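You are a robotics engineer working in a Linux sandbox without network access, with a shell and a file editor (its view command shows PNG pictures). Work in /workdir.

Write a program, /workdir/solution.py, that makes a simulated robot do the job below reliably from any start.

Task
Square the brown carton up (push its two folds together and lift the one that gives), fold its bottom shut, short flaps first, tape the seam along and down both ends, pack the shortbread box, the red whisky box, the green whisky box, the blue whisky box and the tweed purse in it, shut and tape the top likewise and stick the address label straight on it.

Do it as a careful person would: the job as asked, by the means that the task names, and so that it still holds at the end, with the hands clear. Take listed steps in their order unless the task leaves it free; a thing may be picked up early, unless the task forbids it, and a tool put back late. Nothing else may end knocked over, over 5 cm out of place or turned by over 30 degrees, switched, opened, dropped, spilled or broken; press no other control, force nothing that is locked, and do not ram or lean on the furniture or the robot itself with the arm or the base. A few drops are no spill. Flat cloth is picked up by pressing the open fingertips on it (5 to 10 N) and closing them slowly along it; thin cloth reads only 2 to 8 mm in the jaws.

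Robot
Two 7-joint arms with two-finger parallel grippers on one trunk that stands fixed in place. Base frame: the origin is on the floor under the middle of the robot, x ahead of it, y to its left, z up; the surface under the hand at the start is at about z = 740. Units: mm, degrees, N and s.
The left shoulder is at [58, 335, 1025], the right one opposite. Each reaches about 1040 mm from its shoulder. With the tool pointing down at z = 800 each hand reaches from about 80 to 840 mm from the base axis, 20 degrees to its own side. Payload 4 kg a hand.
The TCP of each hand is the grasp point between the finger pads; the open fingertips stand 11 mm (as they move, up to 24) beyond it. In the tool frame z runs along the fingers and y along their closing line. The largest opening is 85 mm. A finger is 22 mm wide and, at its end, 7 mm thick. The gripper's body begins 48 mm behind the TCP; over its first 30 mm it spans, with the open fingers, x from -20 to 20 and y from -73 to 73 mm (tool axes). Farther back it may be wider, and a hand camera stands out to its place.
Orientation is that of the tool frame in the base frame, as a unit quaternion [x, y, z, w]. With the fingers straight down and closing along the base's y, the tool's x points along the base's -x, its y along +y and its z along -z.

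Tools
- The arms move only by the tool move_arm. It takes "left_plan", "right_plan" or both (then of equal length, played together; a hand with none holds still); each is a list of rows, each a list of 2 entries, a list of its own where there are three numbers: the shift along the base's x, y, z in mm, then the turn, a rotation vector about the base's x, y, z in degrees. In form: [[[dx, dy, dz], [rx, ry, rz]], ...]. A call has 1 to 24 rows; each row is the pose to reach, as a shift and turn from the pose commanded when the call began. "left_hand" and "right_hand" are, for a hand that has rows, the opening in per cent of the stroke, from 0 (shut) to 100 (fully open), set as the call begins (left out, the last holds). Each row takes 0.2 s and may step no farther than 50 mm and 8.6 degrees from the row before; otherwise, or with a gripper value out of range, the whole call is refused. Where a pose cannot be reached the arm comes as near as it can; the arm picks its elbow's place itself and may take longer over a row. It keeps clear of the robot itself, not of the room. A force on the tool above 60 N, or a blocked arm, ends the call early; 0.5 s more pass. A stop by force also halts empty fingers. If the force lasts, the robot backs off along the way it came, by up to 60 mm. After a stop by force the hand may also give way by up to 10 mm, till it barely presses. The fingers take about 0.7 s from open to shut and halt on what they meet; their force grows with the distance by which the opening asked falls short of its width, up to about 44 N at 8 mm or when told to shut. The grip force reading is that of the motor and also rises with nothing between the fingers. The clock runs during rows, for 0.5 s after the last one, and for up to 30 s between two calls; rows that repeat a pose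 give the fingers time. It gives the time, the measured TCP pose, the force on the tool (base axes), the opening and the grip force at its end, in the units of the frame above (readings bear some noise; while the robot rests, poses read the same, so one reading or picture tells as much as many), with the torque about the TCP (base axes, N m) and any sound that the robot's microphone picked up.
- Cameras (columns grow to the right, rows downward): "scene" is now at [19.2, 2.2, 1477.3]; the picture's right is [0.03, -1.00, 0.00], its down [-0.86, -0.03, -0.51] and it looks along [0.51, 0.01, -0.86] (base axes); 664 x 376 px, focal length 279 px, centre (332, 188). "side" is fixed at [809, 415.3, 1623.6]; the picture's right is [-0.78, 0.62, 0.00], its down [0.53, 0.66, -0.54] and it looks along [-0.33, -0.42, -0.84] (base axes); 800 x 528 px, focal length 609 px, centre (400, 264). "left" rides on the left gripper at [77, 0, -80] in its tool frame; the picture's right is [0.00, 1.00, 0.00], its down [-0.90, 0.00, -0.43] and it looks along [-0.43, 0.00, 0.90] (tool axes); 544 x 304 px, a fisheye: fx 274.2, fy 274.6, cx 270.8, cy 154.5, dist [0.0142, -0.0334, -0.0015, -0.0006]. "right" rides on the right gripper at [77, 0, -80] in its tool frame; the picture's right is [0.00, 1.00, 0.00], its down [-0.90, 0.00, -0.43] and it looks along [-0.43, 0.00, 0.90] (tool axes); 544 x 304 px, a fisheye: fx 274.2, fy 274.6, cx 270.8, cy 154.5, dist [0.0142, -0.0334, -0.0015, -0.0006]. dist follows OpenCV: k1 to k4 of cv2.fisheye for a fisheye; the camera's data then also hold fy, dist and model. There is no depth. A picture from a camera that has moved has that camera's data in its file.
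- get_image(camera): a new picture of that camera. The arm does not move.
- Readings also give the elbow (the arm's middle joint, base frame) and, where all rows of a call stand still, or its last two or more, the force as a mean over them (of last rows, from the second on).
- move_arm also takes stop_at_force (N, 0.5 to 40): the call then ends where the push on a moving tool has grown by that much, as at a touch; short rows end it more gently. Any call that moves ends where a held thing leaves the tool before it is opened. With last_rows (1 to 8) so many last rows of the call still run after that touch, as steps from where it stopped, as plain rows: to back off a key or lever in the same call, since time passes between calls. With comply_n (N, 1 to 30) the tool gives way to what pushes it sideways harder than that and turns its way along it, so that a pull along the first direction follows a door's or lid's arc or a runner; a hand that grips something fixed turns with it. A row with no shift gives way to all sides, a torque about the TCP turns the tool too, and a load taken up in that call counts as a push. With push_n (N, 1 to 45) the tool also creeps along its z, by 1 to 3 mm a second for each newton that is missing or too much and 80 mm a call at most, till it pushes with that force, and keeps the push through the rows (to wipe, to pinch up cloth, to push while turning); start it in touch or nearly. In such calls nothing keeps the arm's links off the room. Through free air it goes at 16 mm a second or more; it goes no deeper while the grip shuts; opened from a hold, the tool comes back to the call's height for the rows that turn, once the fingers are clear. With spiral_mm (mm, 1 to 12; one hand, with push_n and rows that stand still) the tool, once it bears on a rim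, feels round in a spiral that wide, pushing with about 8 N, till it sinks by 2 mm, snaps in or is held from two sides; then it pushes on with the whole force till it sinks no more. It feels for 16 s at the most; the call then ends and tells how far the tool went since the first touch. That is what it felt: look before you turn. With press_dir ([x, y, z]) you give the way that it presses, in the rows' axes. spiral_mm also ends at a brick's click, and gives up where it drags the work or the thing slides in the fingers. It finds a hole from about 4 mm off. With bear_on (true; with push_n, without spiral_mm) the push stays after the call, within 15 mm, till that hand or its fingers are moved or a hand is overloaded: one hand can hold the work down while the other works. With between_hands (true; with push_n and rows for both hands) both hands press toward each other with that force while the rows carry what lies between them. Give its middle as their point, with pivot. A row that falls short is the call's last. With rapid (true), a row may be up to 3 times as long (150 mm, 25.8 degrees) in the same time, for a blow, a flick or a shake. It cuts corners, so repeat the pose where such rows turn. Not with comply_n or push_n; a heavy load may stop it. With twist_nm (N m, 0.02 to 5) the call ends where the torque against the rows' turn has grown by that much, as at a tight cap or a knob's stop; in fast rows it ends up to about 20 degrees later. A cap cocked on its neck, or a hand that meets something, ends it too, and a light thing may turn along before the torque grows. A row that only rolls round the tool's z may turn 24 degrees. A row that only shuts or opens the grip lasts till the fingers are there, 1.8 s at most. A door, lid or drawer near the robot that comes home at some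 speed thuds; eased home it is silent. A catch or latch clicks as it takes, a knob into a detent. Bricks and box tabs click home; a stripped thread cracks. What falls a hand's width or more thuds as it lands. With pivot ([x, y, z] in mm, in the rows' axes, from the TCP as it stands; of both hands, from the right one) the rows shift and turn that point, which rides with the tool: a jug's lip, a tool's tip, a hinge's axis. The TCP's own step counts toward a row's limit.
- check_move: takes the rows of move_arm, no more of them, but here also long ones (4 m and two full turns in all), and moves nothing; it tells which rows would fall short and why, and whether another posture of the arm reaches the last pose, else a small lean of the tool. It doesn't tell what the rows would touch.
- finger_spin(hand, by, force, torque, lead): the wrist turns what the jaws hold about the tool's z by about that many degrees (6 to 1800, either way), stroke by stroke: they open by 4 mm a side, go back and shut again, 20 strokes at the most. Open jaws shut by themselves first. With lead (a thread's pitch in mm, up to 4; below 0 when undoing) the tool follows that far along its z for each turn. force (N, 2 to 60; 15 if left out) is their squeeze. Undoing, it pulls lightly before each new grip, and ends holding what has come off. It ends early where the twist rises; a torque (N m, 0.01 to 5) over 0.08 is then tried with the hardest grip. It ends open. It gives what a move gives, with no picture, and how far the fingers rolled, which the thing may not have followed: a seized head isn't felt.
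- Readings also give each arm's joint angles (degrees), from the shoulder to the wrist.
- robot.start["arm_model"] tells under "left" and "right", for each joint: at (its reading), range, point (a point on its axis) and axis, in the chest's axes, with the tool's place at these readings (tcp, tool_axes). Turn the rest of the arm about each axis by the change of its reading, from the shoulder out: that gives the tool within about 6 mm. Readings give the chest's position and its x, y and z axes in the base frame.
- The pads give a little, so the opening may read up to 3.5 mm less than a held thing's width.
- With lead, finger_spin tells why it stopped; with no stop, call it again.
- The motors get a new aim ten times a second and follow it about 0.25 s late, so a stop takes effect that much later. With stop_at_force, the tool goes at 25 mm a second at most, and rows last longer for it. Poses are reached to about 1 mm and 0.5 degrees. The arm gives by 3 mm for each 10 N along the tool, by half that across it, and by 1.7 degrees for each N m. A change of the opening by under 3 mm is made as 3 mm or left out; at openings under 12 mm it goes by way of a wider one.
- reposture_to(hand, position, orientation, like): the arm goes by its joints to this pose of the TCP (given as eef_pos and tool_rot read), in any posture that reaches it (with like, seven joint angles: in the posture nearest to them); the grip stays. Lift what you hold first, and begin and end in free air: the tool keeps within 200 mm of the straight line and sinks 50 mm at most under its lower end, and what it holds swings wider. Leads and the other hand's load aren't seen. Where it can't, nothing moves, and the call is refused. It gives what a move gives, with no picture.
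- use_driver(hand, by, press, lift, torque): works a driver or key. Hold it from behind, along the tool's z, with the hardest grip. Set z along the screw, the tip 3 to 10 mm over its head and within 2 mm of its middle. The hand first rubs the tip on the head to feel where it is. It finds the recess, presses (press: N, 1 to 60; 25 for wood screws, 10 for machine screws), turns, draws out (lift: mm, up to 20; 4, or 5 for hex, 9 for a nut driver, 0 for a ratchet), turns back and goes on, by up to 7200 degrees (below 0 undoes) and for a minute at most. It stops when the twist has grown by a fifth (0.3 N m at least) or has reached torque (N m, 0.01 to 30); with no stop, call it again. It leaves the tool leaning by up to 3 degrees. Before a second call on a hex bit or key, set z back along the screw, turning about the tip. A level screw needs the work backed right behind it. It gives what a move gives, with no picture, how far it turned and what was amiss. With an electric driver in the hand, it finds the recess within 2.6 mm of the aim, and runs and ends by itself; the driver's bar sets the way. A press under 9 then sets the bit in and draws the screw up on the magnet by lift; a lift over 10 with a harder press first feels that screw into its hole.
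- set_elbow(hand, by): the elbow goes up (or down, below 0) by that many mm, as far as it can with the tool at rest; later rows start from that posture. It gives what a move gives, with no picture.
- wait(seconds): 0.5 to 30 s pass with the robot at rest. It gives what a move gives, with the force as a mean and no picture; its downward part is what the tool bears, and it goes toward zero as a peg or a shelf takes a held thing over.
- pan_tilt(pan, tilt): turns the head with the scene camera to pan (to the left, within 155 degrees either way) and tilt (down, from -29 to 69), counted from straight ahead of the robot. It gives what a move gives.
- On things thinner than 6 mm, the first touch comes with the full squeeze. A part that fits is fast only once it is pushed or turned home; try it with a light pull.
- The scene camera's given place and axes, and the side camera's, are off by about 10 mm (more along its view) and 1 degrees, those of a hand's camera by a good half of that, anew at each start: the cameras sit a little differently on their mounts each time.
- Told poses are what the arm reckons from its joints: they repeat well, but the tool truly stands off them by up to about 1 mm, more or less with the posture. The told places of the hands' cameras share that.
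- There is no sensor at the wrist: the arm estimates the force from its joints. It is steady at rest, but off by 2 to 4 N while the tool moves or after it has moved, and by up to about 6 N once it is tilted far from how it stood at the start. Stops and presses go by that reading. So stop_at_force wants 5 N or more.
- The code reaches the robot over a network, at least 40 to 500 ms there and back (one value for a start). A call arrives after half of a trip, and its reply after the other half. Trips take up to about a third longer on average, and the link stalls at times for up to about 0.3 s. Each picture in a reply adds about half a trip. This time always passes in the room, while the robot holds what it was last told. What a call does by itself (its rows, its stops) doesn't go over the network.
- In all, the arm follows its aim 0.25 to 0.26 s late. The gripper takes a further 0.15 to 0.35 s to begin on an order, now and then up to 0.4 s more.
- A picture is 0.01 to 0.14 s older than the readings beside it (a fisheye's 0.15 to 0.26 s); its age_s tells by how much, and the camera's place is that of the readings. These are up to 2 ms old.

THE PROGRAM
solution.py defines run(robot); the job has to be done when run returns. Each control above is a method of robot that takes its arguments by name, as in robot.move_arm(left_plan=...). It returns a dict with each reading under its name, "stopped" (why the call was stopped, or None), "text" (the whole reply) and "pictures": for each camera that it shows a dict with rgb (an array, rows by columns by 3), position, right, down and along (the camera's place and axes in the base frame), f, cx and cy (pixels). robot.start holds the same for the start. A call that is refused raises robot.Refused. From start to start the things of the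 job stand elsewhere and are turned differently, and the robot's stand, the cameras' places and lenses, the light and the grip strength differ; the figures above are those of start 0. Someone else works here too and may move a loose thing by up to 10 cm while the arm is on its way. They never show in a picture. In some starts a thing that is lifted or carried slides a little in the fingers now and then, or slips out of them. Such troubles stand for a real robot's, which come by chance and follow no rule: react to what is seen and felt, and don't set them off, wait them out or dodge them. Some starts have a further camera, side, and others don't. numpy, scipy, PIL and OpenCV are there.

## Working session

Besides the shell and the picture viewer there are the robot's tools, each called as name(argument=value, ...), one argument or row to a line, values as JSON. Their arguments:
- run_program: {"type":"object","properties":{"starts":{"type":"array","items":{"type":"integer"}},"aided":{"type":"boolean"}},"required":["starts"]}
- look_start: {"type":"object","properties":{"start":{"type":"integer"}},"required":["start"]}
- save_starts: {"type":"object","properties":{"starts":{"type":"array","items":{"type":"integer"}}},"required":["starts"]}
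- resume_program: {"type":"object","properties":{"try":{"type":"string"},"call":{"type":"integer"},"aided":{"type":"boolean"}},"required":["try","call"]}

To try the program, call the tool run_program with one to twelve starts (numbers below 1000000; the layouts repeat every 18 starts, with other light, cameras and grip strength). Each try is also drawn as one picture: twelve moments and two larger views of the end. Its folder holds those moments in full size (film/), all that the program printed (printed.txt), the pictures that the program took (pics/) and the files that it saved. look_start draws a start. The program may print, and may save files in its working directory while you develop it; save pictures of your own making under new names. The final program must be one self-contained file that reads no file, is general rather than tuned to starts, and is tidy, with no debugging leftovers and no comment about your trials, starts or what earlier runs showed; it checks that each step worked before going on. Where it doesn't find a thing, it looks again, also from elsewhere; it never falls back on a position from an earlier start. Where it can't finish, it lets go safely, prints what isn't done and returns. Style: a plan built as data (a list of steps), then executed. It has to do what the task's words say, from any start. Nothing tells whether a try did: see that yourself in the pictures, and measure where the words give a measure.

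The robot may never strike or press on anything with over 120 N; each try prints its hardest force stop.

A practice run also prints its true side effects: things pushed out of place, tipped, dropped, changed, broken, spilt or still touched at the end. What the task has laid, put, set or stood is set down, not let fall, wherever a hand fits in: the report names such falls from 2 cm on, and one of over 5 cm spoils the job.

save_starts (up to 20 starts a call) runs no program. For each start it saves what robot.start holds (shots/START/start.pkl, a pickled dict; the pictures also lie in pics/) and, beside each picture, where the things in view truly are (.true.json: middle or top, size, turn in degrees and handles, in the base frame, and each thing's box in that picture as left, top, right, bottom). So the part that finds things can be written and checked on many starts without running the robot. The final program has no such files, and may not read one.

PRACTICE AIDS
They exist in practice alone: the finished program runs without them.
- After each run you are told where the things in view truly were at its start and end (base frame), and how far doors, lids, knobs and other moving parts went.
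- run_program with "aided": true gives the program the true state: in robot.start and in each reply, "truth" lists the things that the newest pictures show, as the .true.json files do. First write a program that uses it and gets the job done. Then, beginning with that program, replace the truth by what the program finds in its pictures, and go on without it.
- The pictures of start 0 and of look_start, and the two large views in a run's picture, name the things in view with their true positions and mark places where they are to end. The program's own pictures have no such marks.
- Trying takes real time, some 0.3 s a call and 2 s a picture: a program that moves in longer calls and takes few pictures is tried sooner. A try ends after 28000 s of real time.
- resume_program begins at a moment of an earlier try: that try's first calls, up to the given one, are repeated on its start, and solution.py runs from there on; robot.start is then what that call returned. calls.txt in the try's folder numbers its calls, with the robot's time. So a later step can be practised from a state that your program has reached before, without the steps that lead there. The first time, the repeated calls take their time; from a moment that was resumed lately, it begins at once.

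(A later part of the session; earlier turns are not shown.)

```bash
cd /workdir && sed -n 1,420p src/c_job.py
```

```text
# ---------------------------------------------------------------- the job

def touching(point, rot, towards, width=0):
    """The tool's pose with the fingertip edge that leads in a direction at this point."""
    lead = 11 * np.clip(30 * rot[:, 0] @ towards, -1, 1)
    return tip_pose(point - rot[:, 0] * lead, rot, width)


def raised(frame, by):
    return shifted(frame, Z * by)


class Job(Senses):

    def fixed_blocks(self):
        leaflets = block(self.room @ pose((492, 0, 0), turn(Y, 20)), (0, -1200, 0), (300, 215, 288))
        return [block(self.room, low, high) for low, high in FURNITURE] + [leaflets]

    def label_blocks(self):
        return [block(self.label, (-57, -38, -5), (57, 38, 0)), block(self.label, (-35, -50, -75), (85, 50, -62)),
                block(self.label, (-28, -23, -75), (57, 23, 0))]

    def loose_blocks(self):
        blocks = [block(place, -vec(*GOODS[name]) / 2, vec(*GOODS[name]) / 2) for name, place in self.things.items()]
        if self.label is not None:
            blocks += self.label_blocks()
        if self.gun is not None and self.in_hand is None:
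            blocks += gun_blocks(self.gun)
        return blocks

    def carton_blocks(self):
        if self.carton is None:
            return []
        low, high = self.extent()
        spread = Y * FLAP * sin(max(0, -self.flaps[1][1]))
        return [block(self.carton, low, high), block(self.carton, HALF * (-1, -1, 1) - spread, high + spread)]

    def obstacles(self):
        return self.fixed_blocks() + self.loose_blocks() + self.carton_blocks()

    def gaps(self, hand, q, links_only=False, other_arm=True):
        """Also keeps a held gun from lying level, as it may then droop in the fingers."""
        gaps = super().gaps(hand, q, links_only, other_arm)
        if hand == "right" and self.in_hand is not None and not links_only:
            level = np.abs(forward(hand, q)[1][..., 2:, :] @ self.in_hand[2, :3])
            gaps = np.concatenate([gaps, 115 - 150 * level], -1)
        return gaps

    def extent(self):
        heights = [CARD + FLAP * cos(np.clip(min(angles), 0, 90)) - CARD * (min(angles) <= 0) for angles in self.flaps]
        return -HALF - Z * heights[0], HALF + Z * heights[1]

    def awkwardness(self, paths, avoid=()):
        """The cost of paths for the arms, with that of coming near things or each other, or at first near avoid."""
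        balls = np.vstack([HAND_BALLS[2:], (0, 0, -HAND, 60)])
        centres = [np.array([at(p, balls[:, :3]) for p in path]) for path in paths.values()]
        gap = min((distance_to(self.fixed_blocks() + self.loose_blocks(), c) - balls[:, 3]).min() for c in centres)
        gap = min(gap, (distance_to(avoid, centres[0][:2]) - balls[:, 3]).min())
        if len(centres) == 2:
            apart = norm(centres[0][:, :, None] - centres[1][:, None]) - balls[:, 3] - balls[:, 3:]
            gap = min(gap, apart.min() - 10)
        return sum(self.rate(h, path)[1][0] for h, path in paths.items()) + 0.5 * max(0, 10 - gap) ** 2

    def easiest(self, paths_of, *choices, avoid=()):
        """The combination of choices whose paths suit the arms best."""
        return min(product(*choices), key=lambda c: self.awkwardness(paths_of(*c), avoid))

    def both(self, path_of, **options):
        return self.move(**{h: path_of(h) for h in HANDS}, **options)

    def squeeze(self, left, right, force):
        self.move(left, right, step=50, degrees=8.5, push_n=force, between_hands=True)

    # ------------------------------------------------------------ squaring up

    def flat_merit(self, flat):
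        """How well a place suits the flat carton: it and the fingers at its folds need room, the arms easy reach."""
        blocks = self.loose_blocks()
        rim = at(flat, list(product(np.linspace(-110, 260, 13), np.linspace(-125, 125, 9), [10])))
        fingers = at(flat, [(s, t * k, z) for s, t, z in ((-139, 26, 10), (288, 26, 10), (298, 49, 50)) for k in (-1, 0, 1)])
        room = min(12, distance_to(blocks, fingers).min(), distance_to(blocks, rim).min() + 15,
                   at(inv(self.room), fingers)[:, 0].min() - 40)
        return room - max(0, abs(flat[0, 3] - 485) - 35) / 12 - max(0, abs(wrap(yaw_of(flat) + 90)) - 8) / 2

    def slide_way(self, start, goal):
        """Poses for the middle of the flat carton that swerve round the loose things."""
        rim = [(s, t, 0) for s in np.linspace(-185, 185, 13) for t in np.linspace(-125, 125, 9)]

        def way(swerve):
            return [shifted(between(start, goal, f), swerve * min(1, 4 * f, 4 - 4 * f)) for f in np.linspace(0, 1, 25)]

        def cost(swerve):
            points = np.array([at(p, rim) for p in way(swerve)])
            gaps = np.minimum(distance_to(self.loose_blocks(), points), 490 - at(inv(self.room), points)[..., 0]).min(1)
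            elbow_room = norm(points.mean(1)[:, :2] - SHOULDER["left"][:2]) - 305
            return (np.maximum(0, 15 - np.r_[gaps, elbow_room]) ** 2).sum() + norm(swerve)

        return way(min(vec(*product(range(-100, 101, 20), range(-100, 101, 20), [0])), key=cost))

    def lay_flat(self):
        """Slides the flat carton under two fingertips till its folds lie left and right, and free."""
        self.find_flat()
        places = product(range(140, 261, 15), range(0, 101, 10), range(-102, -77, 6))
        goal = max((self.room @ flat_pose(*place, 0) for place in places), key=self.flat_merit)
        centre = pose((SHORT / 2, 0, 10))
        for attempt in range(7):
            if self.flat_merit(self.flat) > self.flat_merit(goal) - 4 - attempt / 2:
                return
            start, angle = self.flat @ centre, wrap(yaw_of(goal) - yaw_of(self.flat))
            pieces = int(abs(angle) // 50 + 1)
            frames = [p @ inv(start) for p in self.slide_way(start, goal @ centre)[:24 // pieces + 1]]
            rot = turn(Z, -angle / pieces / 2) @ axes(-Z, -X)
            rows = {h: [f @ tip_pose(start[:3, 3] + rot[:, 1] * SIDE[h] * 100, rot) for f in frames] for h in HANDS}
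            self.grip(left=0, right=0)
            self.travel_both({h: [raised(rows[h][0], 100), *rows[h][::4]] for h in HANDS})
            self.find_flat(within=20)
            self.both(lambda h: raised(rows[h][0], 4), step=20)
            self.both(lambda h: [rows[h][0]] * 5 + rows[h], step=12, push_n=8, press_dir=[0, 0, -1])
            self.both(lambda h: raised(self.aim[h], 150), step=25)
            self.flat = frames[-1] @ self.flat
            self.find_flat()
        raise Trouble("the flat carton does not slide")

    def square_up(self):
        a, b = self.flat[:3, 0], self.flat[:3, 1]
        middle = self.flat[:3, 3].copy()

        def stop(s, lean, height=0.8):
            return touching(middle + a * s + Z * (height + 22 * sin(lean)), turn(b, -lean) @ axes(-Z, -a), a, 10)

        def lifter(s, height, lean=0):
            return touching(middle + a * s + Z * height, turn(b, lean) @ axes(-Z, a), -a, 10)

        def arc(angle):
            return lifter(LONG / 2 + SHORT * cos(angle) + CARD * sin(angle), SHORT * sin(angle) - 5)

        def catch(angle, sink=0, back=0):
            z, y = -cos(60) * a - sin(60) * Z, -sin(60) * a + cos(60) * Z
            corner = middle + a * (LONG / 2 + (SHORT - sink) * cos(angle)) + Z * (CARD + (SHORT - sink) * sin(angle))
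            corner += CARD * (Z + a * np.tan(np.radians(90 - max(angle, 80) / 2)))
            tips = corner - 20 * (a / np.tan(np.radians(max(angle, 60))) + Z) + 20 * y
            return pose(tips - z * 22 + (a + Z) * 0.7 * back, axes(z, b))

        self.grip(left=34, right=34)
        self.travel("left", stop(-117, 6, 90), stop(-117, 6), push=a)
        self.travel("right", lifter(266, 90, -4), lifter(266, 1, -4), push=a)
        self.find_flat(within=5)
        self.move(stop(-117, 6, 10), lifter(266, 10, -4))
        self.move([stop(-117, 6), stop(-106, 6)], [lifter(266, 1, -4), lifter(256, 1, -4)], step=5)
        for force, rise, inward, n in ((42, 12, 0, 8), (22, 35, 6, 8), (6, 6, 2, 4)):
            rows = [shifted(self.aim["right"], (Z * rise - a * inward) * (i + 1) / n) for i in range(n)]
            self.squeeze([self.aim["left"]] * n, rows, force)
        middle += a * ((at(self.tool("left"), (-11, 0, 23.5)) - middle) @ a + 111)
        angles = range(30, 86, 5)
        self.move([stop(-111 - 2 * sin(t), np.clip(t - 40, 6, 30)) for t in angles], [arc(t) for t in angles],
                  step=20, hold=12)
        self.move(right=[arc(t) for t in range(80, 19, -10)] + [lifter(265, 80)], step=25)
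        self.move([stop(-122, 30), stop(-114, 30)], [lifter(265, 140), lifter(265, 200)], right_width=40, step=20)
        self.travel("right", catch(28, 0, 70), catch(90), catch(131))
        self.move(right=[catch(28, 0, 25), catch(28)], step=12)
        self.move(right=[catch(t, 2 * np.clip((t - 60) / 30, 0, 1)) for t in range(30, 97, 6)], step=20)
        self.move(right=catch(96, 2), hold=5, push_n=20, press_dir=[0, 0, -1], bear_on=True)
        sink = catch(96)[2, 3] - self.tool("right")[2, 3] + 5
        self.move(left=stop(-124, 30), step=4)
        self.move(left=[stop(-140, 30, 45), stop(-250, 30, 200)])
        self.aim["right"] = raised(self.tool("right"), -5)
        self.move(right=[catch(t, sink * np.clip((126 - t) / 20, 0, 1)) for t in range(102, 133, 6)], step=20)
        self.wait(8)
        self.move(right=[catch(t, sink * np.clip((126 - t) / 20, 0, 0.6)) for t in range(126, 89, -6)], step=20)
        self.move(right=catch(90, 0, 70), step=15)
        self.carton = pose(middle + Z * HALF[1], axes(b, a))

    # ------------------------------------------------------------ carrying the carton between both hands

    def resting(self, frame, lift=0):
        """The carton's pose at the height at which it stands on the table."""
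        low, high = self.extent()
        down = frame[2, :3]
        out = frame.copy()
        out[2, 3] = TABLE + lift - np.minimum(down * low, down * high).sum()
        return out

    def carry(self, spot, roll, swivel, leans, phases, rise):
        """Rolls and swivels the carton on to a spot, held by the walls that face left and right."""
        start = self.carton
        k = np.argmax(np.abs((turn(Z, swivel / 2) @ start[:3, :3])[1, :2]))
        across = start[:3, k] * np.sign(start[1, k])
        frames = [self.resting(pose(start[:3, 3] + f * (spot - start[:3, 3]),
                                    turn(Z, swivel * f) @ turn(across, roll * f) @ start[:3, :3]), 10)
                  for f in np.linspace(0, 1, 16)]
        end = self.resting(frames[-1])

        def held(h, slant, frame, gap=0):
            out, down = SIDE[h] * across, turn(across, slant[1] * (np.sign(roll) or SIDE[h])) @ -Z
            rot = axes(-out * cos(slant[0]) + down * sin(slant[0]), -down)
            point = start[:3, 3] + turn(across, -roll) @ Z * rise + out * (HALF[k] + gap)
            return frame @ inv(start) @ touching(point, rot, -out, 85)

        def way(h, *slant):
            return [raised(held(h, slant, start, 40), 40), held(h, slant, start, 40),
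                    *[held(h, slant, f) for f in frames[::3]],
                    held(h, slant, end, 25), raised(held(h, slant, end, 40), 40)]

        slants = {h: self.easiest(lambda *slant: {h: way(h, *slant)}, leans, phases) for h in HANDS}
        path = {h: way(h, *slants[h]) for h in HANDS}
        self.grip(left=85, right=85)
        self.travel_both(path)
        self.find_carton(within=12)
        self.both(lambda h: path[h][1])
        self.both(lambda h: held(h, slants[h], start), step=10)
        self.squeeze([self.aim["left"]] * 5, [self.aim["right"]] * 5, 15)
        gap = {h: (self.tool(h) - held(h, slants[h], start))[:3, 3] @ across * SIDE[h] for h in HANDS}
        self.squeeze(*[[held(h, slants[h], f, gap[h]) for f in frames] for h in HANDS], 15)
        self.squeeze(*[[raised(self.aim[h], -d) for d in (3, 6, 8, 10, 11)] for h in HANDS], 12)
        self.both(lambda h: held(h, slants[h], end, gap[h] + 25), step=8)
        self.both(lambda h: path[h][-1])
        self.carton = end @ inv(start) @ shifted(start, across * (gap["left"] - gap["right"]) / 2)

    def work_spot(self):
        """A spot in easy reach of both hands, away from the loose things."""
        spots = at(self.room, list(product(range(140, 231, 10), range(-70, 101, 10), [20])))
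        merit = np.minimum(distance_to(self.loose_blocks(), spots), 205) - 0.15 * np.abs(spots[:, 1])
        return spots[np.argmax(merit - 0.3 * np.maximum(0, np.abs(spots[:, 0] - 470) - 20))]

    def roll_over(self, angle, leans, phases, rise=0):
        self.find_carton()
        across = self.carton[:3, np.argmax(np.abs(self.carton[1, :2]))]
        self.carry(self.work_spot(), angle, np.degrees(np.arctan(across[0] / across[1])), leans, phases, rise)

    def place_for_tape(self, leans, rise):
        """Swivels the carton to the place where the gun has the most room."""
        self.find_carton()
        height = self.top()[2, 3] - TABLE
        corners = np.concatenate([at(inv(into), edge_points(half, 15)[0]) for into, half in self.loose_blocks()])

        def room(place):
            top = self.room @ flat_pose(*place, height)
            crowding = max(0, 20 - distance_to([block(top, (-113, -78, -300), (113, 78, 0))], corners).min())
            elbow_room = (norm(at(top, (-85, 0, 0))[:2] - SHOULDER["left"][:2]) - 265) / 2
            return min(25, elbow_room, self.taping_room(top)) - crowding ** 2 / 15 - abs(top[1, 3]) / 30 - abs(place[2]) / 15

        places = sorted(product((135, 175), (-30, 30, 90, 150), (-18, -3, 12)), key=room)[-3:]
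        place = max(((max(135, d + i), y + j, yaw + k) for d, y, yaw in places
                     for i, j, k in product((-20, 0, 20), (-25, 0, 25), (-8, 0, 8))), key=room)
        print("place", place, round(room(place)))
        self.swivel_to(self.room @ flat_pose(*place), leans, rise)

    def place_for_label(self):
        self.find_carton()
        self.swivel_to(flat_pose(*at(self.room, (np.clip(500 - self.room[0, 3], 160, 250), 200, 0))[:2], -45), (50, 65), 10)

    def swivel_to(self, goal, leans, rise):
        while True:
            angle = wrap(yaw_of(goal) - yaw_of(self.carton), 180)
            self.carry(goal[:3, 3], 0, angle / (abs(angle) // 62 + 1), leans, (-15, 0, 15), rise)
            if abs(angle) < 62:
                return
            self.find_carton()

    # ------------------------------------------------------------ flaps

    def flap_path(self, h, long, out, lean, sway, angles, lever=52):
        """Poses that take shut fingers to a flap (2), push it through angles (13) and leave it (6).

        A flap stands upright at 0 degrees and is shut at 90."""
        top, face = self.top(), np.sign(angles[-1])
        hinge = top[:3, 3] + out * (SHORT if long else LONG) / 2 - Z * (CARD if long else 6.5)
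        side = np.cross(Z, out)
        side *= np.sign(side @ (SHOULDER[h] - hinge))
        rot = axes(-out * sin(lean) - side * sin(sway) - Z * cos(lean), out)

        def on_flap(angle):
            along, normal = Z * cos(angle) - out * sin(angle), face * (out * cos(angle) + Z * sin(angle))
            bulk = 11 * abs(rot[:, 0] @ normal) + 7 * abs(rot[:, 1] @ normal)
            return tip_pose(hinge + along * max(lever, angle / 2.4) + normal * (CARD * (face > 0) + bulk), rot)

        ready = shifted(on_flap(0), face * out * (20 + FLAP * abs(sin(angles[0]))))
        back = [on_flap(t) for t in np.linspace(angles[-1], angles[-1] - face * 65, 5)]
        return [raised(ready, 97 - lever), ready, *[on_flap(t) for t in np.linspace(0, angles[-1], 13)],
                *back, raised(back[-1], top[2, 3] + 125 - back[-1][2, 3])]

    def bend(self, long, angles, hold):
        """Pushes a pair of flaps through these angles, one with each hand."""
        self.find_carton()
        top = self.top()

        def paths(sign, lean_left, lean_right, sway):
            return {h: self.flap_path(h, long, top[:3, int(long)] * sign * SIDE[h], lean, sway, angles)
                    for h, lean in zip(HANDS, (lean_left, lean_right))}

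        sideways = top[1, int(long)]
        if abs(sideways) > 0.7:
            rows = paths(*self.easiest(paths, [np.sign(sideways)], (20, 30), (20, 30), (0, 12)))
        else:
            rows = paths(*self.easiest(paths, (1, -1), (0, 12, 24), (0, 12, 24), (0, 12)))
        self.grip(left=0, right=0)
        self.travel_both(rows)
        self.find_carton(within=8)
        self.both(lambda h: rows[h][1:15], step=15)
        self.wait(hold)
        self.both(lambda h: rows[h][15:], step=20)

    def best_flap_path(self, h, long, out, angles, aside=(0, 0, 0)):
        def paths(slant):
            return {h: [shifted(p, aside) for p in self.flap_path(h, long, out, *slant, angles, 55)]}

        return paths(*self.easiest(paths, ((24, 0), (24, 12), (30, 0), (30, 12), (18, 22))))[h]

    def shut_top(self):
        """The goods keep the short flaps from being creased hard, so a hand holds them till a long one does."""
        self.find_carton()
        top = self.top()
        b = top[:3, 1]
        rot = axes(-Z * cos(8) - b * sin(8), b)

        def span(a, angle, back=0):
            pad = a * (LONG / 2 - 63 * sin(angle) + CARD * cos(angle)) + Z * (63 * cos(angle) - 4)
            return touching(top[:3, 3] + pad + a * (back - 42.5) + b * 25, rot, -Z, 85)

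        def shorts(a):
            return ([raised(span(a, 0, 20), 40), span(a, 0, 20), *[span(a, t) for t in np.linspace(0, 95, 13)]],
                    self.best_flap_path("right", False, -a, (0, 99), -20 * b))

        left, short = min(shorts(top[:3, 0]), shorts(-top[:3, 0]),
                          key=lambda pair: self.awkwardness({h: path[:15] for h, path in zip(HANDS, pair)}))
        first = self.best_flap_path("right", True, -b, (-30, 90))
        second = self.best_flap_path("left", True, b, (-30, 92))
        self.grip(left=85, right=0)
        self.travel_both({"left": left, "right": short})
        self.find_carton(within=8)
        self.move(left[1:], short[1:15], step=15)
        self.move(right=short[15:], step=20)
        self.travel("right", *first)
        self.move(right=first[1:11], step=15)
        self.move(left=raised(left[-1], 130), step=20)
        self.move(right=first[11:15], step=15)
        self.grip(left=0)
        self.move(right=self.aim["right"], hold=5, push_n=15, press_dir=[0, 0, -1], bear_on=True)
        self.travel("left", *second)
        self.move(left=second[1:15], step=15)
        self.move(left=self.aim["left"], hold=5, push_n=13, press_dir=[0, 0, -1])
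        self.wait(8)
        self.move(second[15:], first[15:], step=20)

    # ------------------------------------------------------------ taping

    def taping_room(self, top):
        """How much room the right arm and the gun have, at the least, while taping a carton at this place."""
        path = [over_seam(top, *p) @ GUN_GRIP for p in tape_way(top)]
        q = postures("right", path[0], 12)
        if not len(q):
            return -1e3
        track, miss = follow("right", q, subdivide([path], 70, 15)[0])
        centres, radii = arm_balls("right", track, [gun_balls(GUN_GRIP)[2:]])
        shoulder = block(pose(SHOULDER["left"]), (-60, -90, -290), (120, 150, 100))
        blocks = OWN_BODY + self.fixed_blocks() + self.label_blocks() + [shoulder]
        gap = (distance_to(blocks, centres) - radii).min((0, 2))
        return (np.minimum(gap, 4 * joint_margin(track).min(0) - 10) - 5 * np.maximum(0, miss - 3)).max()

    def keep_taping_room(self):
        self.find_carton()
        if self.taping_room(self.top()) < 0:
            if self.in_hand is not None:
                self.return_gun()
            self.place_for_tape((50, 65, 80), 15)

    def tip_gun(self, *angles):
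        """Rolls the gun about its handle by one of these angles, and lets it settle on its next side."""
        handle, start = pose((-195, 34.5, 0)), 90 * round(np.arctan2(*self.gun[2, 1:3]) * 2 / np.pi)
        rim = np.concatenate([at(inv(into), edge_points(half, 15)[0]) for into, half in blocks_of(gun_shape(inv(handle)))])
        down = -turn(X, start)[2]

        def rolled(roll):
            rot = turn(Z, yaw_of(self.gun)) @ turn(X, start + roll)
            return pose((*(self.gun @ handle)[:2, 3], TABLE + 4 - (rim @ rot[2]).min()), rot)

        def paths(hand, side, angle):
            grip = pose(-8 * down, axes(down, side * X))
            way = [self.gun @ handle @ grip, *[rolled(roll) @ grip for roll in np.linspace(0, angle, 6)]]
            return {hand: [raised(way[0], 110), *way, raised(way[-1], 160)]}

        choice = h, _, angle = self.easiest(paths, HANDS, (1, -1), angles, avoid=self.carton_blocks())
        self.grip(**{h: 60})
        self.travel(h, *paths(*choice)[h])
        self.find_gun(within=25)
        _, grasp, *turning, away = paths(*choice)[h]
        self.move(**{h: [raised(grasp, 60), grasp]}, step=20)
        self.grip(**{h: 0})
        self.move(**{h: turning}, step=14, degrees=5)
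        self.grip(**{h: 50})
        self.move(**{h: away}, step=12)
        x, y = (rolled(angle) @ inv(handle))[:2, 3]
        self.gun = flat_pose(x, y, yaw_of(self.gun)) @ GUN_RESTS[round((start + angle) / 90) % 4]
        self.park(h)
        self.find_gun()

    def take_gun(self):
        if self.load["right"]:
            return
        self.find_gun()
        for _ in range(3):
            if self.gun[2, 2] < -0.5:
                self.tip_gun(85, -85)
            elif self.gun[2, 2] < 0.5:
                self.tip_gun(-55 * np.sign(self.gun[2, 1]))
        if self.gun[2, 2] < 0.5:
            raise Trouble("the gun does not lie on its back")
        taping = self.rate("right", [over_seam(self.top(), *p) @ GUN_GRIP for p in tape_way(self.top())])[0]
        self.grip(right=42)
        self.travel("right", raised(self.gun @ GUN_GRIP, 90), *self.gun_lift(GUN_GRIP), then=taping[:1])
        self.find_gun(within=25)
        grasp = self.gun @ GUN_GRIP
        self.move(right=[raised(grasp, 60), grasp], step=20)
        self.grip(right=0)
        if abs(self.width("right") - 22) > 4:
            self.grip(right=50)
            raise Trouble("the fingers have missed the gun's handle")
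        self.in_hand = GUN_GRIP
```

```bash
cd /workdir && sed -n 421,821p src/c_job.py
```

```text
        self.load["right"] = [gun_balls(self.in_hand)]
        self.move(right=self.gun_lift(GUN_GRIP), step=14, degrees=5)

    def gun_lift(self, grip):
        """The hand's way up. Held level the gun would droop, so its head stays on the table till it hangs."""
        free = self.room @ flat_pose(min(300, (inv(self.room) @ self.label)[0, 3] - 135), -335, 0, 0)
        way = []
        for part, roll, swing in ((0, 0, 0), (0.4, 14, 10), (0.8, 30, 23), (1, 48, 38), (1, 60, 56)):
            gun = between(self.gun, free, part) @ pose(rot=turn(X, roll) @ turn(Z, -swing))
            gun[2, 3] = TABLE + 2 + 29 * cos(roll) + 12 * sin(roll)
            way.append(gun @ grip)
        return way + [free @ pose((-20, 50, 110), turn(X, 74) @ turn(Z, -72)) @ grip]

    def return_gun(self):
        self.gun = self.gun_spot.copy()
        way = self.gun_lift(self.in_hand)[::-1]
        self.travel("right", *way)
        self.move(right=way[1:], step=14, degrees=5)
        self.move(right=raised(way[-1], -3), step=2)
        self.load["right"], self.in_hand = [], None
        self.grip(right=42)
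        self.move(right=raised(self.aim["right"], 100), step=25)

    def put_gun_away(self):
        if not carry_out(self, "put the gun away", [(Job.take_gun,), (Job.return_gun,)], 3):
            raise Trouble("the gun is not in its place")

    def leave_label_free(self):
        """Chooses a spot for the gun, nearer than its own if need be, that lets a hand get at the label."""
        centres = np.array([[at(p, HAND_BALLS[:, :3]) for p in self.label_path(yaw, 1)] for yaw in LABEL_YAWS])

        def room(gun):
            return min(10, (distance_to(gun_blocks(gun), centres) - HAND_BALLS[:, 3]).min((1, 2)).max())

        self.gun_spot = max((shifted(self.gun_home, -by * self.room[:3, 0]) for by in (0, 30, 70, 100, 130)), key=room)

    def put_gun_back(self):
        self.gun_spot = self.gun_home
        if self.in_hand is None:
            self.find_gun()
        if self.in_hand is not None or sum(norm(d) for d in difference(self.gun, self.gun_home)) > 42:
            self.put_gun_away()

    def gun_pose(self, *place):
        return over_seam(self.top(), *place) @ self.in_hand

    def roller(self):
        return (inv(self.top()) @ self.tool("right") @ inv(self.in_hand))[[0, 2], 3]

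    def holding_path(self, lean, side):
        """The left hand's poses to straddle the seam's near end (3), change to the left flap (4) and leave (1)."""
        straddle = touching(vec(-85, 0, 0), axes(vec(sin(lean), 0, -cos(lean)), -X), -Z, 70)
        hold = touching(vec(0, 55, 0), axes(vec(0, -sin(35), -cos(35)), turn(Z, side) @ -X), -Z)
        return [self.top() @ shifted(p, by) for p, by in (
            (straddle, 80 * Z), (straddle, 40 * Z), (straddle, Z), (straddle, 25 * Z), (straddle, (0, 90, 25)),
            (hold, (0, 20, 25)), (hold, 8 * Z), (hold, (0, 30, 70)))]

    def hold_seam(self):
        lane = [b for p in tape_way(self.top())[-4:] for b in gun_blocks(over_seam(self.top(), *p))]
        self.holding = min(product((15, 25, 6), (0, -30)),
                           key=lambda c: self.rate("left", self.holding_path(*c), lane=lane)[1][0])
        self.grip(left=70)
        self.travel("left", *self.holding_path(*self.holding), lane=lane)
        self.find_carton(within=15)
        self.move(left=self.holding_path(*self.holding)[1:3], step=10)
        self.move(left=self.aim["left"], hold=5, push_n=18, press_dir=[0, 0, -1], bear_on=True)
        self.upper_flaps()[:] = 90, 90
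        self.find_carton(within=40)

    def tape_path(self):
        return [self.gun_pose(*p) for p in tape_way(self.top())]

    def tape_ready(self):
        self.find_carton()
        self.travel("right", *self.tape_path())
        self.find_held_gun()
        slide, droop = difference(GUN_GRIP, self.in_hand)
        if norm(slide) > 12 or norm(droop) > 8:
            self.return_gun()
            raise Moved("the gun has slid in the fingers")

    def roll(self, *places, **options):
        """Takes the roller slowly through places (along, height, pitch)."""
        self.move(right=[self.gun_pose(*p) for p in places], step=5, degrees=3, **options)

    def press_wall(self, along, height, pitch):
        """Brings the roller against an end wall, till it pushes well or begins to pry the fingers apart.

        Gives the place at which to end a stroke: a weak grip keeps up its push only while it gives way."""
        outward = np.sign(along)
        self.roll((along + 9 * outward, height, pitch), (along + 4 * outward, height, pitch), hold=2)
        self.aim["right"] = self.tool("right")
        free, width = self.force("right"), self.width("right")
        for along in along - outward * vec(3, 6, 9, 12):
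            self.roll((along, height, pitch), hold=2)
            push = outward * (self.force("right") - free) @ self.top()[:3, 0]
            print("wall", round(along, 1), round(push, 1), round(self.width("right") - width, 1), self.roller())
            if push > 5.5 or self.width("right") > width + 0.7:
                break
        return along - outward * np.clip(7 - push, 0, 4)

    def tape(self):
        self.find_held_gun()
        self.upper_flaps()[:] = FOLDED  # till the tape is seen to hold them down
        self.move(right=[self.tape_path()[1], self.gun_pose(146, -30, 62, 50), self.gun_pose(140, -38, 56)], step=25)
        along = self.press_wall(125, -38, 56)
        self.roll((along, -6, 56), (124, 13, 56), (117, 21, 64), (102, 20, 86), (102, 16, 86), hold=2)
        press = dict(push_n=float(np.clip(13 + self.force("right")[2], 6, 15)), press_dir=[0, 0, -1])
        self.roll((102, 16, 86), hold=7, **press)
        self.roll((-5, self.roller()[1], 86), hold=2, **press)
        self.hold_flap()
        self.roll((-102, self.roller()[1], 96), hold=2, **press)
        height = self.roller()[1] - 12
        self.roll((-112, height + 14, 104), (-130, height + 12, 115), (-134, height + 8, 140))
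        along = self.press_wall(-125, height - 9, 158)
        self.roll((along, height - 44, 158))
        print(self.roller(), self.force("right"), self.width("right"))
        for pitch in (130, 123, 116):
            self.roll((min(along + 1, -116), height - 44, pitch), hold=2)
            if "snap" in self.state["text"]:
                break
        self.move(right=self.tape_path()[-2:], step=12)
        self.move(left=self.holding_path(*self.holding)[7], step=20)

    def hold_flap(self):
        path = self.holding_path(*self.holding)
        self.move(left=path[3], step=15)
        self.move(left=path[4:7], left_width=0)
        self.move(left=raised(path[6], -5), hold=6, push_n=18, press_dir=[0, 0, -1], bear_on=True)

    # ------------------------------------------------------------ packing

    def in_carton(self, name):
        return distance_to([block(self.carton, -HALF, HALF)], self.things[name][:3, 3]) < 0

    def packing_path(self, name, pick_side, put_side, slant):
        """Poses above a thing, on it, lifted, above the carton and in it."""
        (_, width, height), (lower_at, _, floor), place = GOODS[name], PACKING[name], self.things[name]
        lean, depth = turn(Y, slant[0]), min(19, height - 3 - (width / 2 + 5) * abs(sin(slant[1])))
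        grasp = place @ tip_pose(Z * (height / 2 - depth), turn(X, slant[1]) @ axes(-Z, pick_side * X) @ lean, width)
        put = self.top() @ tip_pose(vec(lower_at, 0, floor + height - depth), axes(-Z, put_side * Y) @ lean, width)
        nearer = np.clip(max(place[0, 3] - 670, place[0, 3] - self.room[0, 3] - 380), 0, 80)
        return [shifted(grasp, (-nearer / 4, 0, 180 if self.in_carton(name) else 80)), grasp, shifted(grasp, (-nearer, 0, 200)),
                raised(put, 93 - floor), put]

    def draw_clear(self, name):
        """Slides a thing under the fingertips to where they have room on both its sides, if they have none."""
        half, blocks = vec(*GOODS[name]) / 2, self.fixed_blocks() + self.carton_blocks() + self.others(name)
        rim = at(self.things[name], edge_points(half, 15)[0] * (1, 1, 0))
        fingers = at(self.things[name], list(product((-11, 0, 11), (half[1] + 20, -half[1] - 20), [0])))
        if distance_to(blocks, fingers).min() > -2 or self.in_carton(name):
            return

        def merit(by):
            gaps = [distance_to(blocks, rim + part * by).min() for part in (0, 0.3, 0.6, 1)]
            return distance_to(blocks, fingers + by).min() + 2 * min(0, min(gaps) - min(3, gaps[0])) - norm(by) / 20

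        def paths(hand, side):
            on_top = self.things[name] @ tip_pose(Z * half[2], axes(-Z, side * Y), 36)
            return {hand: [raised(on_top, 110), raised(on_top, 4), on_top, shifted(on_top, shift)]}

        shift = max(vec(*product(range(-70, 71, 10), range(-70, 71, 10), [0])), key=merit)
        h, side = self.easiest(paths, HANDS, (1, -1), avoid=self.carton_blocks())
        self.park(HANDS[h == "left"])
        self.grip(**{h: 36})
        self.travel(h, *paths(h, side)[h])
        self.find_thing(name, within=25)
        _, ready, on_top, end = paths(h, side)[h]
        self.move(**{h: ready}, step=20)
        self.move(**{h: [on_top] * 5 + [end]}, step=6, push_n=7, press_dir=[0, 0, -1])
        self.move(**{h: raised(self.aim[h], 130)}, step=25)
        self.things[name] = shifted(self.things[name], shift)
        self.find_thing(name)

    def take_thing(self, name):
        if any(self.load.values()):
            return
        self.find_carton()
        self.find_thing(name)
        self.draw_clear(name)

        def paths(hand, *way):
            return {hand: self.packing_path(name, *way)}

        walls = [] if self.in_carton(name) else self.carton_blocks()
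        hands = HANDS[:1 if self.things[name][1, 3] > 100 else 2]
        for slants in ([(0, 0)], [(12, 0), (0, 9), (0, -9)], [(20, 0), (14, 12), (14, -12), (0, 17), (0, -17)]):
            h, *way = self.taken = self.easiest(paths, hands, (1, -1), (1, -1), slants, avoid=walls)
            if self.awkwardness(paths(h, *way), walls) < 150:
                break
        self.park(HANDS[h == "left"])
        self.grip(**{h: GOODS[name][1] + 22})
        self.travel(h, *self.packing_path(name, *way))
        self.find_thing(name, within=25)
        _, grasp, lifted = self.packing_path(name, *way)[:3]
        self.move(**{h: [raised(grasp, 45), grasp]}, step=20)
        self.grip(**{h: GOODS[name][1] - 4})
        print("grip", self.state[h + "_gripper_force"], self.width(h))
        if self.state[h + "_gripper_force"] < 4:
            raise Trouble(f"the fingers have missed the {name}")
        self.load[h] = [vec((35, 0, 20, 30), (-35, 0, 20, 30))]
        self.move(**{h: [raised(grasp, 45), lifted]}, step=30)

    def put_thing(self, name):
        """Lowers a thing into the carton, crosswise, and moves it along, which shoves its neighbour aside."""
        (_, width, height), (lower_at, shove_to, floor), (h, *way) = GOODS[name], PACKING[name], self.taken
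        self.find_carton()
        self.move(**{h: self.packing_path(name, *way)[3]}, step=30)
        self.find_carton(within=15)
        above, put = self.packing_path(name, *way)[3:]
        self.things[name] = self.top() @ pose((lower_at, 0, floor + height / 2), turn(Z, 90))
        self.move(**{h: [above, raised(put, 25)]}, step=30)
        shove = self.top()[:3, 0] * (shove_to - lower_at)
        if shove.any():
            self.move(**{h: [raised(put, 5), shifted(raised(put, 5), shove)]}, step=8)
        self.move(**{h: shifted(raised(put, -6), shove)}, step=3, stop_at_force=6, may_stop=True)
        if self.tool(h)[2, 3] > put[2, 3] + 18:
            raise Trouble(f"the {name} does not go down")
        self.load[h] = []
        self.grip(**{h: width + 8})
        self.move(**{h: raised(self.aim[h], 93 - floor)}, step=30)
        upper_face = product(shove_to + vec(-12, -6, 0, 6, 12), range(-36, 37, 6), [floor + height])
        if self.shows_colour(name.split()[0], at(self.top(), list(upper_face))) < 0.12:
            raise Trouble(f"the {name} is not in the carton")
        del self.things[name]

    # ------------------------------------------------------------ the label

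    def label_path(self, yaw, side):
        grasp = self.label @ label_grip(yaw, side)
        return [raised(grasp @ pose(-50 * Z), 70), grasp @ pose(-45 * Z), grasp @ pose(-22 * Z), grasp]

    def take_label(self):
        if self.load["right"]:
            return
        self.find_label()
        for yaws in (LABEL_YAWS[:-1], LABEL_YAWS):
            choice = self.easiest(lambda *way: {"right": self.label_path(*way)}, yaws, (1, -1))
            if self.awkwardness({"right": self.label_path(*choice)}) < 120:
                break
        self.grip(right=24)
        self.travel("right", *self.label_path(*choice))
        self.find_label(within=20)
        self.move(right=self.label_path(*choice)[1], step=15)
        for margin in (7, 10, 13):
            self.label_grip = label_grip(*choice, margin)
            grasp = self.label @ self.label_grip
            self.move(right=grasp, step=8)
            self.grip(right=0)
            if self.width("right") < 2.3:
                self.load["right"] = [vec((0, 0, 60, 60))]
                self.move(right=[raised(grasp, 20), raised(grasp, 80)], step=6)
                return
            self.grip(right=24)
        self.move(right=self.label_path(*choice)[1], step=8)
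        raise Trouble("the fingers catch the label's stand")

    def stick_label(self):
        self.find_carton()

        def target(yaw):
            return self.top() @ pose(rot=turn(Z, yaw)) @ pose((0, 35, 0))

        def paths(yaw):
            return {"right": [target(yaw) @ pose((along - 42, 0, height), turn(Y, dip)) @ pose(42 * X) @ self.label_grip
                              for along, height, dip in ((14, 115, 0), (14, 58, 8), (7, 27, 22))]}

        def pads(along, height, side):
            label = target(yaw)
            rot = axes(-label[:3, 0] * sin(15) - Z * cos(15), side * label[:3, 0])
            return touching(at(label, (along, -2, height)), rot, -Z, 36)

        yaw, = self.easiest(paths, (0, 180))
        side, = self.easiest(lambda s: {"left": [pads(130, 90, s), pads(40, 0, s), pads(-50, 0, s)]}, (1, -1))
        press = dict(push_n=12, press_dir=[0, 0, -1])
        self.grip(left=36)
        self.travel("left", pads(130, 90, side), pads(40, 0, side), pads(-50, 0, side))
        self.travel("right", *paths(yaw)["right"])
        self.find_carton(within=30)
        self.find_held_label()
        self.load["right"] = []
        _, low, laid = paths(yaw)["right"]
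        self.move(right=low, step=15)
        self.move(right=laid, step=4)
        self.move(left=[pads(44, 40, side), pads(44, 6, side)], step=20)
        self.move(left=pads(44, 2, side), hold=6, bear_on=True, **press)
        self.grip(right=14)
        self.move(right=laid @ pose((0, 0, -60)), step=6)
        self.move(right=raised(laid @ pose((0, 0, -90)), 60))
        for along in (*np.linspace(34, -50, 9), 52):
            self.move(left=[raised(self.aim["left"], 12), pads(along, 10, side), pads(along, 2, side)], step=10)
            self.move(left=self.aim["left"], hold=8, **press)
        self.move(left=raised(self.aim["left"], 100), step=20)
        self.label_spot = target(yaw)

    # ------------------------------------------------------------ mishaps

    def back_off(self):
        """Lifts the hands clear after a mishap, with what they still hold."""
        for h in HANDS:
            if self.load[h] and (self.state[h + "_gripper_force"] < 4 or self.in_hand is not None and self.width(h) < 10):
                self.load[h], self.in_hand = [], None
            self.aim[h] = self.tool(h)
            self.move(**{h: raised(self.aim[h], np.clip(TABLE + 260 - self.aim[h][2, 3], 0, 200))}, step=15, may_stop=True)

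    def let_go(self):
        """Puts down what is held and takes the hands away."""
        if self.in_hand is not None:
            self.return_gun()
        for h in HANDS:
            if self.load[h]:
                down = TABLE + 25 - self.aim[h][2, 3]
                self.move(**{h: raised(self.aim[h], down)}, stop_at_force=8, may_stop=True)
                self.load[h] = []
                self.grip(**{h: self.width(h) + 12})
        self.back_off()
        self.park(*HANDS)


def label_grip(yaw, side, margin=7):
    """The hand's pose on the label's near left corner, with this margin to the plate that it lies on."""
    ahead = turn(Z, yaw) @ vec(cos(6), 0, -sin(6))
    return tip_pose(vec(-32 - margin + 11 * sin(yaw), 15, -1), axes(ahead, side * np.cross(Z, ahead)))


def gun_blocks(gun):
    return [block(gun, (-295, 24, -29), (-160, 45, 20)), block(gun, (-60, -12, -29), (12, 50, 29)),
            block(gun, (-158, 35, -29), (-50, 85, 29)), block(gun, (-135, 8, -29), (-75, 112, 29))]


def gun_balls(grip):
    balls = vec((0, 4, 0, 30), (-50, 30, 0, 36), (-104, 60, 0, 58), (-235, 34, 0, 18), (-283, 34, 0, 18))
    return np.c_[at(inv(grip), balls[:, :3]), balls[:, 3]]


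def over_seam(top, along, height, pitch, aside=0):
    """The gun's pose with its roller at this place over the seam, along which it runs towards the robot."""
    return pose(at(top, (along, -aside, height)), axes(-top[:3, 1], -top[:3, 0] * cos(pitch) - Z * sin(pitch)))


def tape_way(top):
    """The roller's places, roughly: beside the carton, up its far wall, along the seam, down the near wall and away."""
    table = TABLE - top[2, 3]
    return [(30, table + 165, 85, 135), (138, table + 135, 72, 112), (140, -38, 56), (125, 14, 56), (102, 14, 86),
            (-5, 12, 86), (-108, 12, 100), (-134, -9, 158), (-122, -46, 158), (-142, -40, 120), (-140, 40, 110)]


GUN_GRIP = pose((-184, 34.5, -1), axes(vec(-sin(20), 0, -cos(20)), -X))
PACKING = {  # counted from the middle of the top: where along the seam a thing goes down, where it ends, its floor
    "shortbread box": (-35, -35, -100.5), "red whisky box": (32, -16, -104), "green whisky box": (39, 39, -100.5),
    "blue whisky box": (-38, -38, -65), "tweed purse": (30, 30, -65)}
FOLDED = 89, 53  # the angles at which the short and the long flaps rest once they have been folded
LABEL_YAWS = (-20, -30, -45, -60, -75)  # the directions in which a hand may come to the label
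TAPING = [(Job.keep_taping_room,), (Job.take_gun,), (Job.tape_ready,), (Job.hold_seam,), (Job.tape,),
          (Job.put_gun_away,), (Job.check_tape,)]

PLAN = [  # steps, each with its actions; a step that goes wrong is begun again
    ("find the things", (Job.survey,)),
    ("square the carton up", (Job.lay_flat,), (Job.square_up,), (Job.check_square,)),
    ("turn its bottom up", (Job.roll_over, 90, (20, 27, 35, 45), (-45, -30, -15, -5))),
    ("fold the short bottom flaps", (Job.bend, False, (0, 100), 1), (Job.check_flaps, 50, 0)),
    ("crease them", (Job.bend, False, (0, 152), 20), (Job.check_flaps, 89, 0)),
    ("turn the bottom seam lengthwise", (Job.place_for_tape, (65, 80), 20)),
    ("fold the long bottom flaps", (Job.bend, True, (0, 91), 8), (Job.check_flaps, *FOLDED)),
    ("tape the bottom", *TAPING),
    ("lay the carton on its side", (Job.roll_over, -90, (20, 27, 35), (-75, -60, -45))),
    ("stand it upright", (Job.roll_over, -90, (20, 27, 35, 42), (-85, -75, -60), 8)),
    ("spread the long top flaps", (Job.bend, True, (0, -60), 4), (Job.check_flaps, 0, -33)),
    *[(f"pack the {name}", (Job.take_thing, name), (Job.put_thing, name)) for name in GOODS],
    ("fold the top shut", (Job.shut_top,), (Job.check_flaps, *FOLDED)),
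    ("turn the top seam lengthwise", (Job.place_for_tape, (50, 65), 10)),
    ("tape the top", (Job.leave_label_free,), *TAPING),
    ("turn the parcel for the label", (Job.place_for_label,)),
    ("stick the label on", (Job.take_label,), (Job.stick_label,)),
    ("put the gun back", (Job.put_gun_back,)),
    ("check the label", (Job.check_label,)),
]


def carry_out(job, step, actions, tries=4):
    for _ in range(tries):
        try:
            for action, *arguments in actions:
                action(job, *arguments)
            return True
        except Moved as news:
            print(f"{step}: {news}")
        except (Trouble, job.robot.Refused) as trouble:
            print(f"{step}: {trouble}")
            job.back_off()
    return False


def run(robot):
    job = Job(robot)
    for k, (step, *actions) in enumerate(PLAN):
        if not carry_out(job, step, actions):
            carry_out(job, "let go", [(Job.let_go,)], 2)
            print("Not done:", "; ".join(step for step, *_ in PLAN[k:]))
            return
    print("The parcel is packed, taped and labelled.")
```

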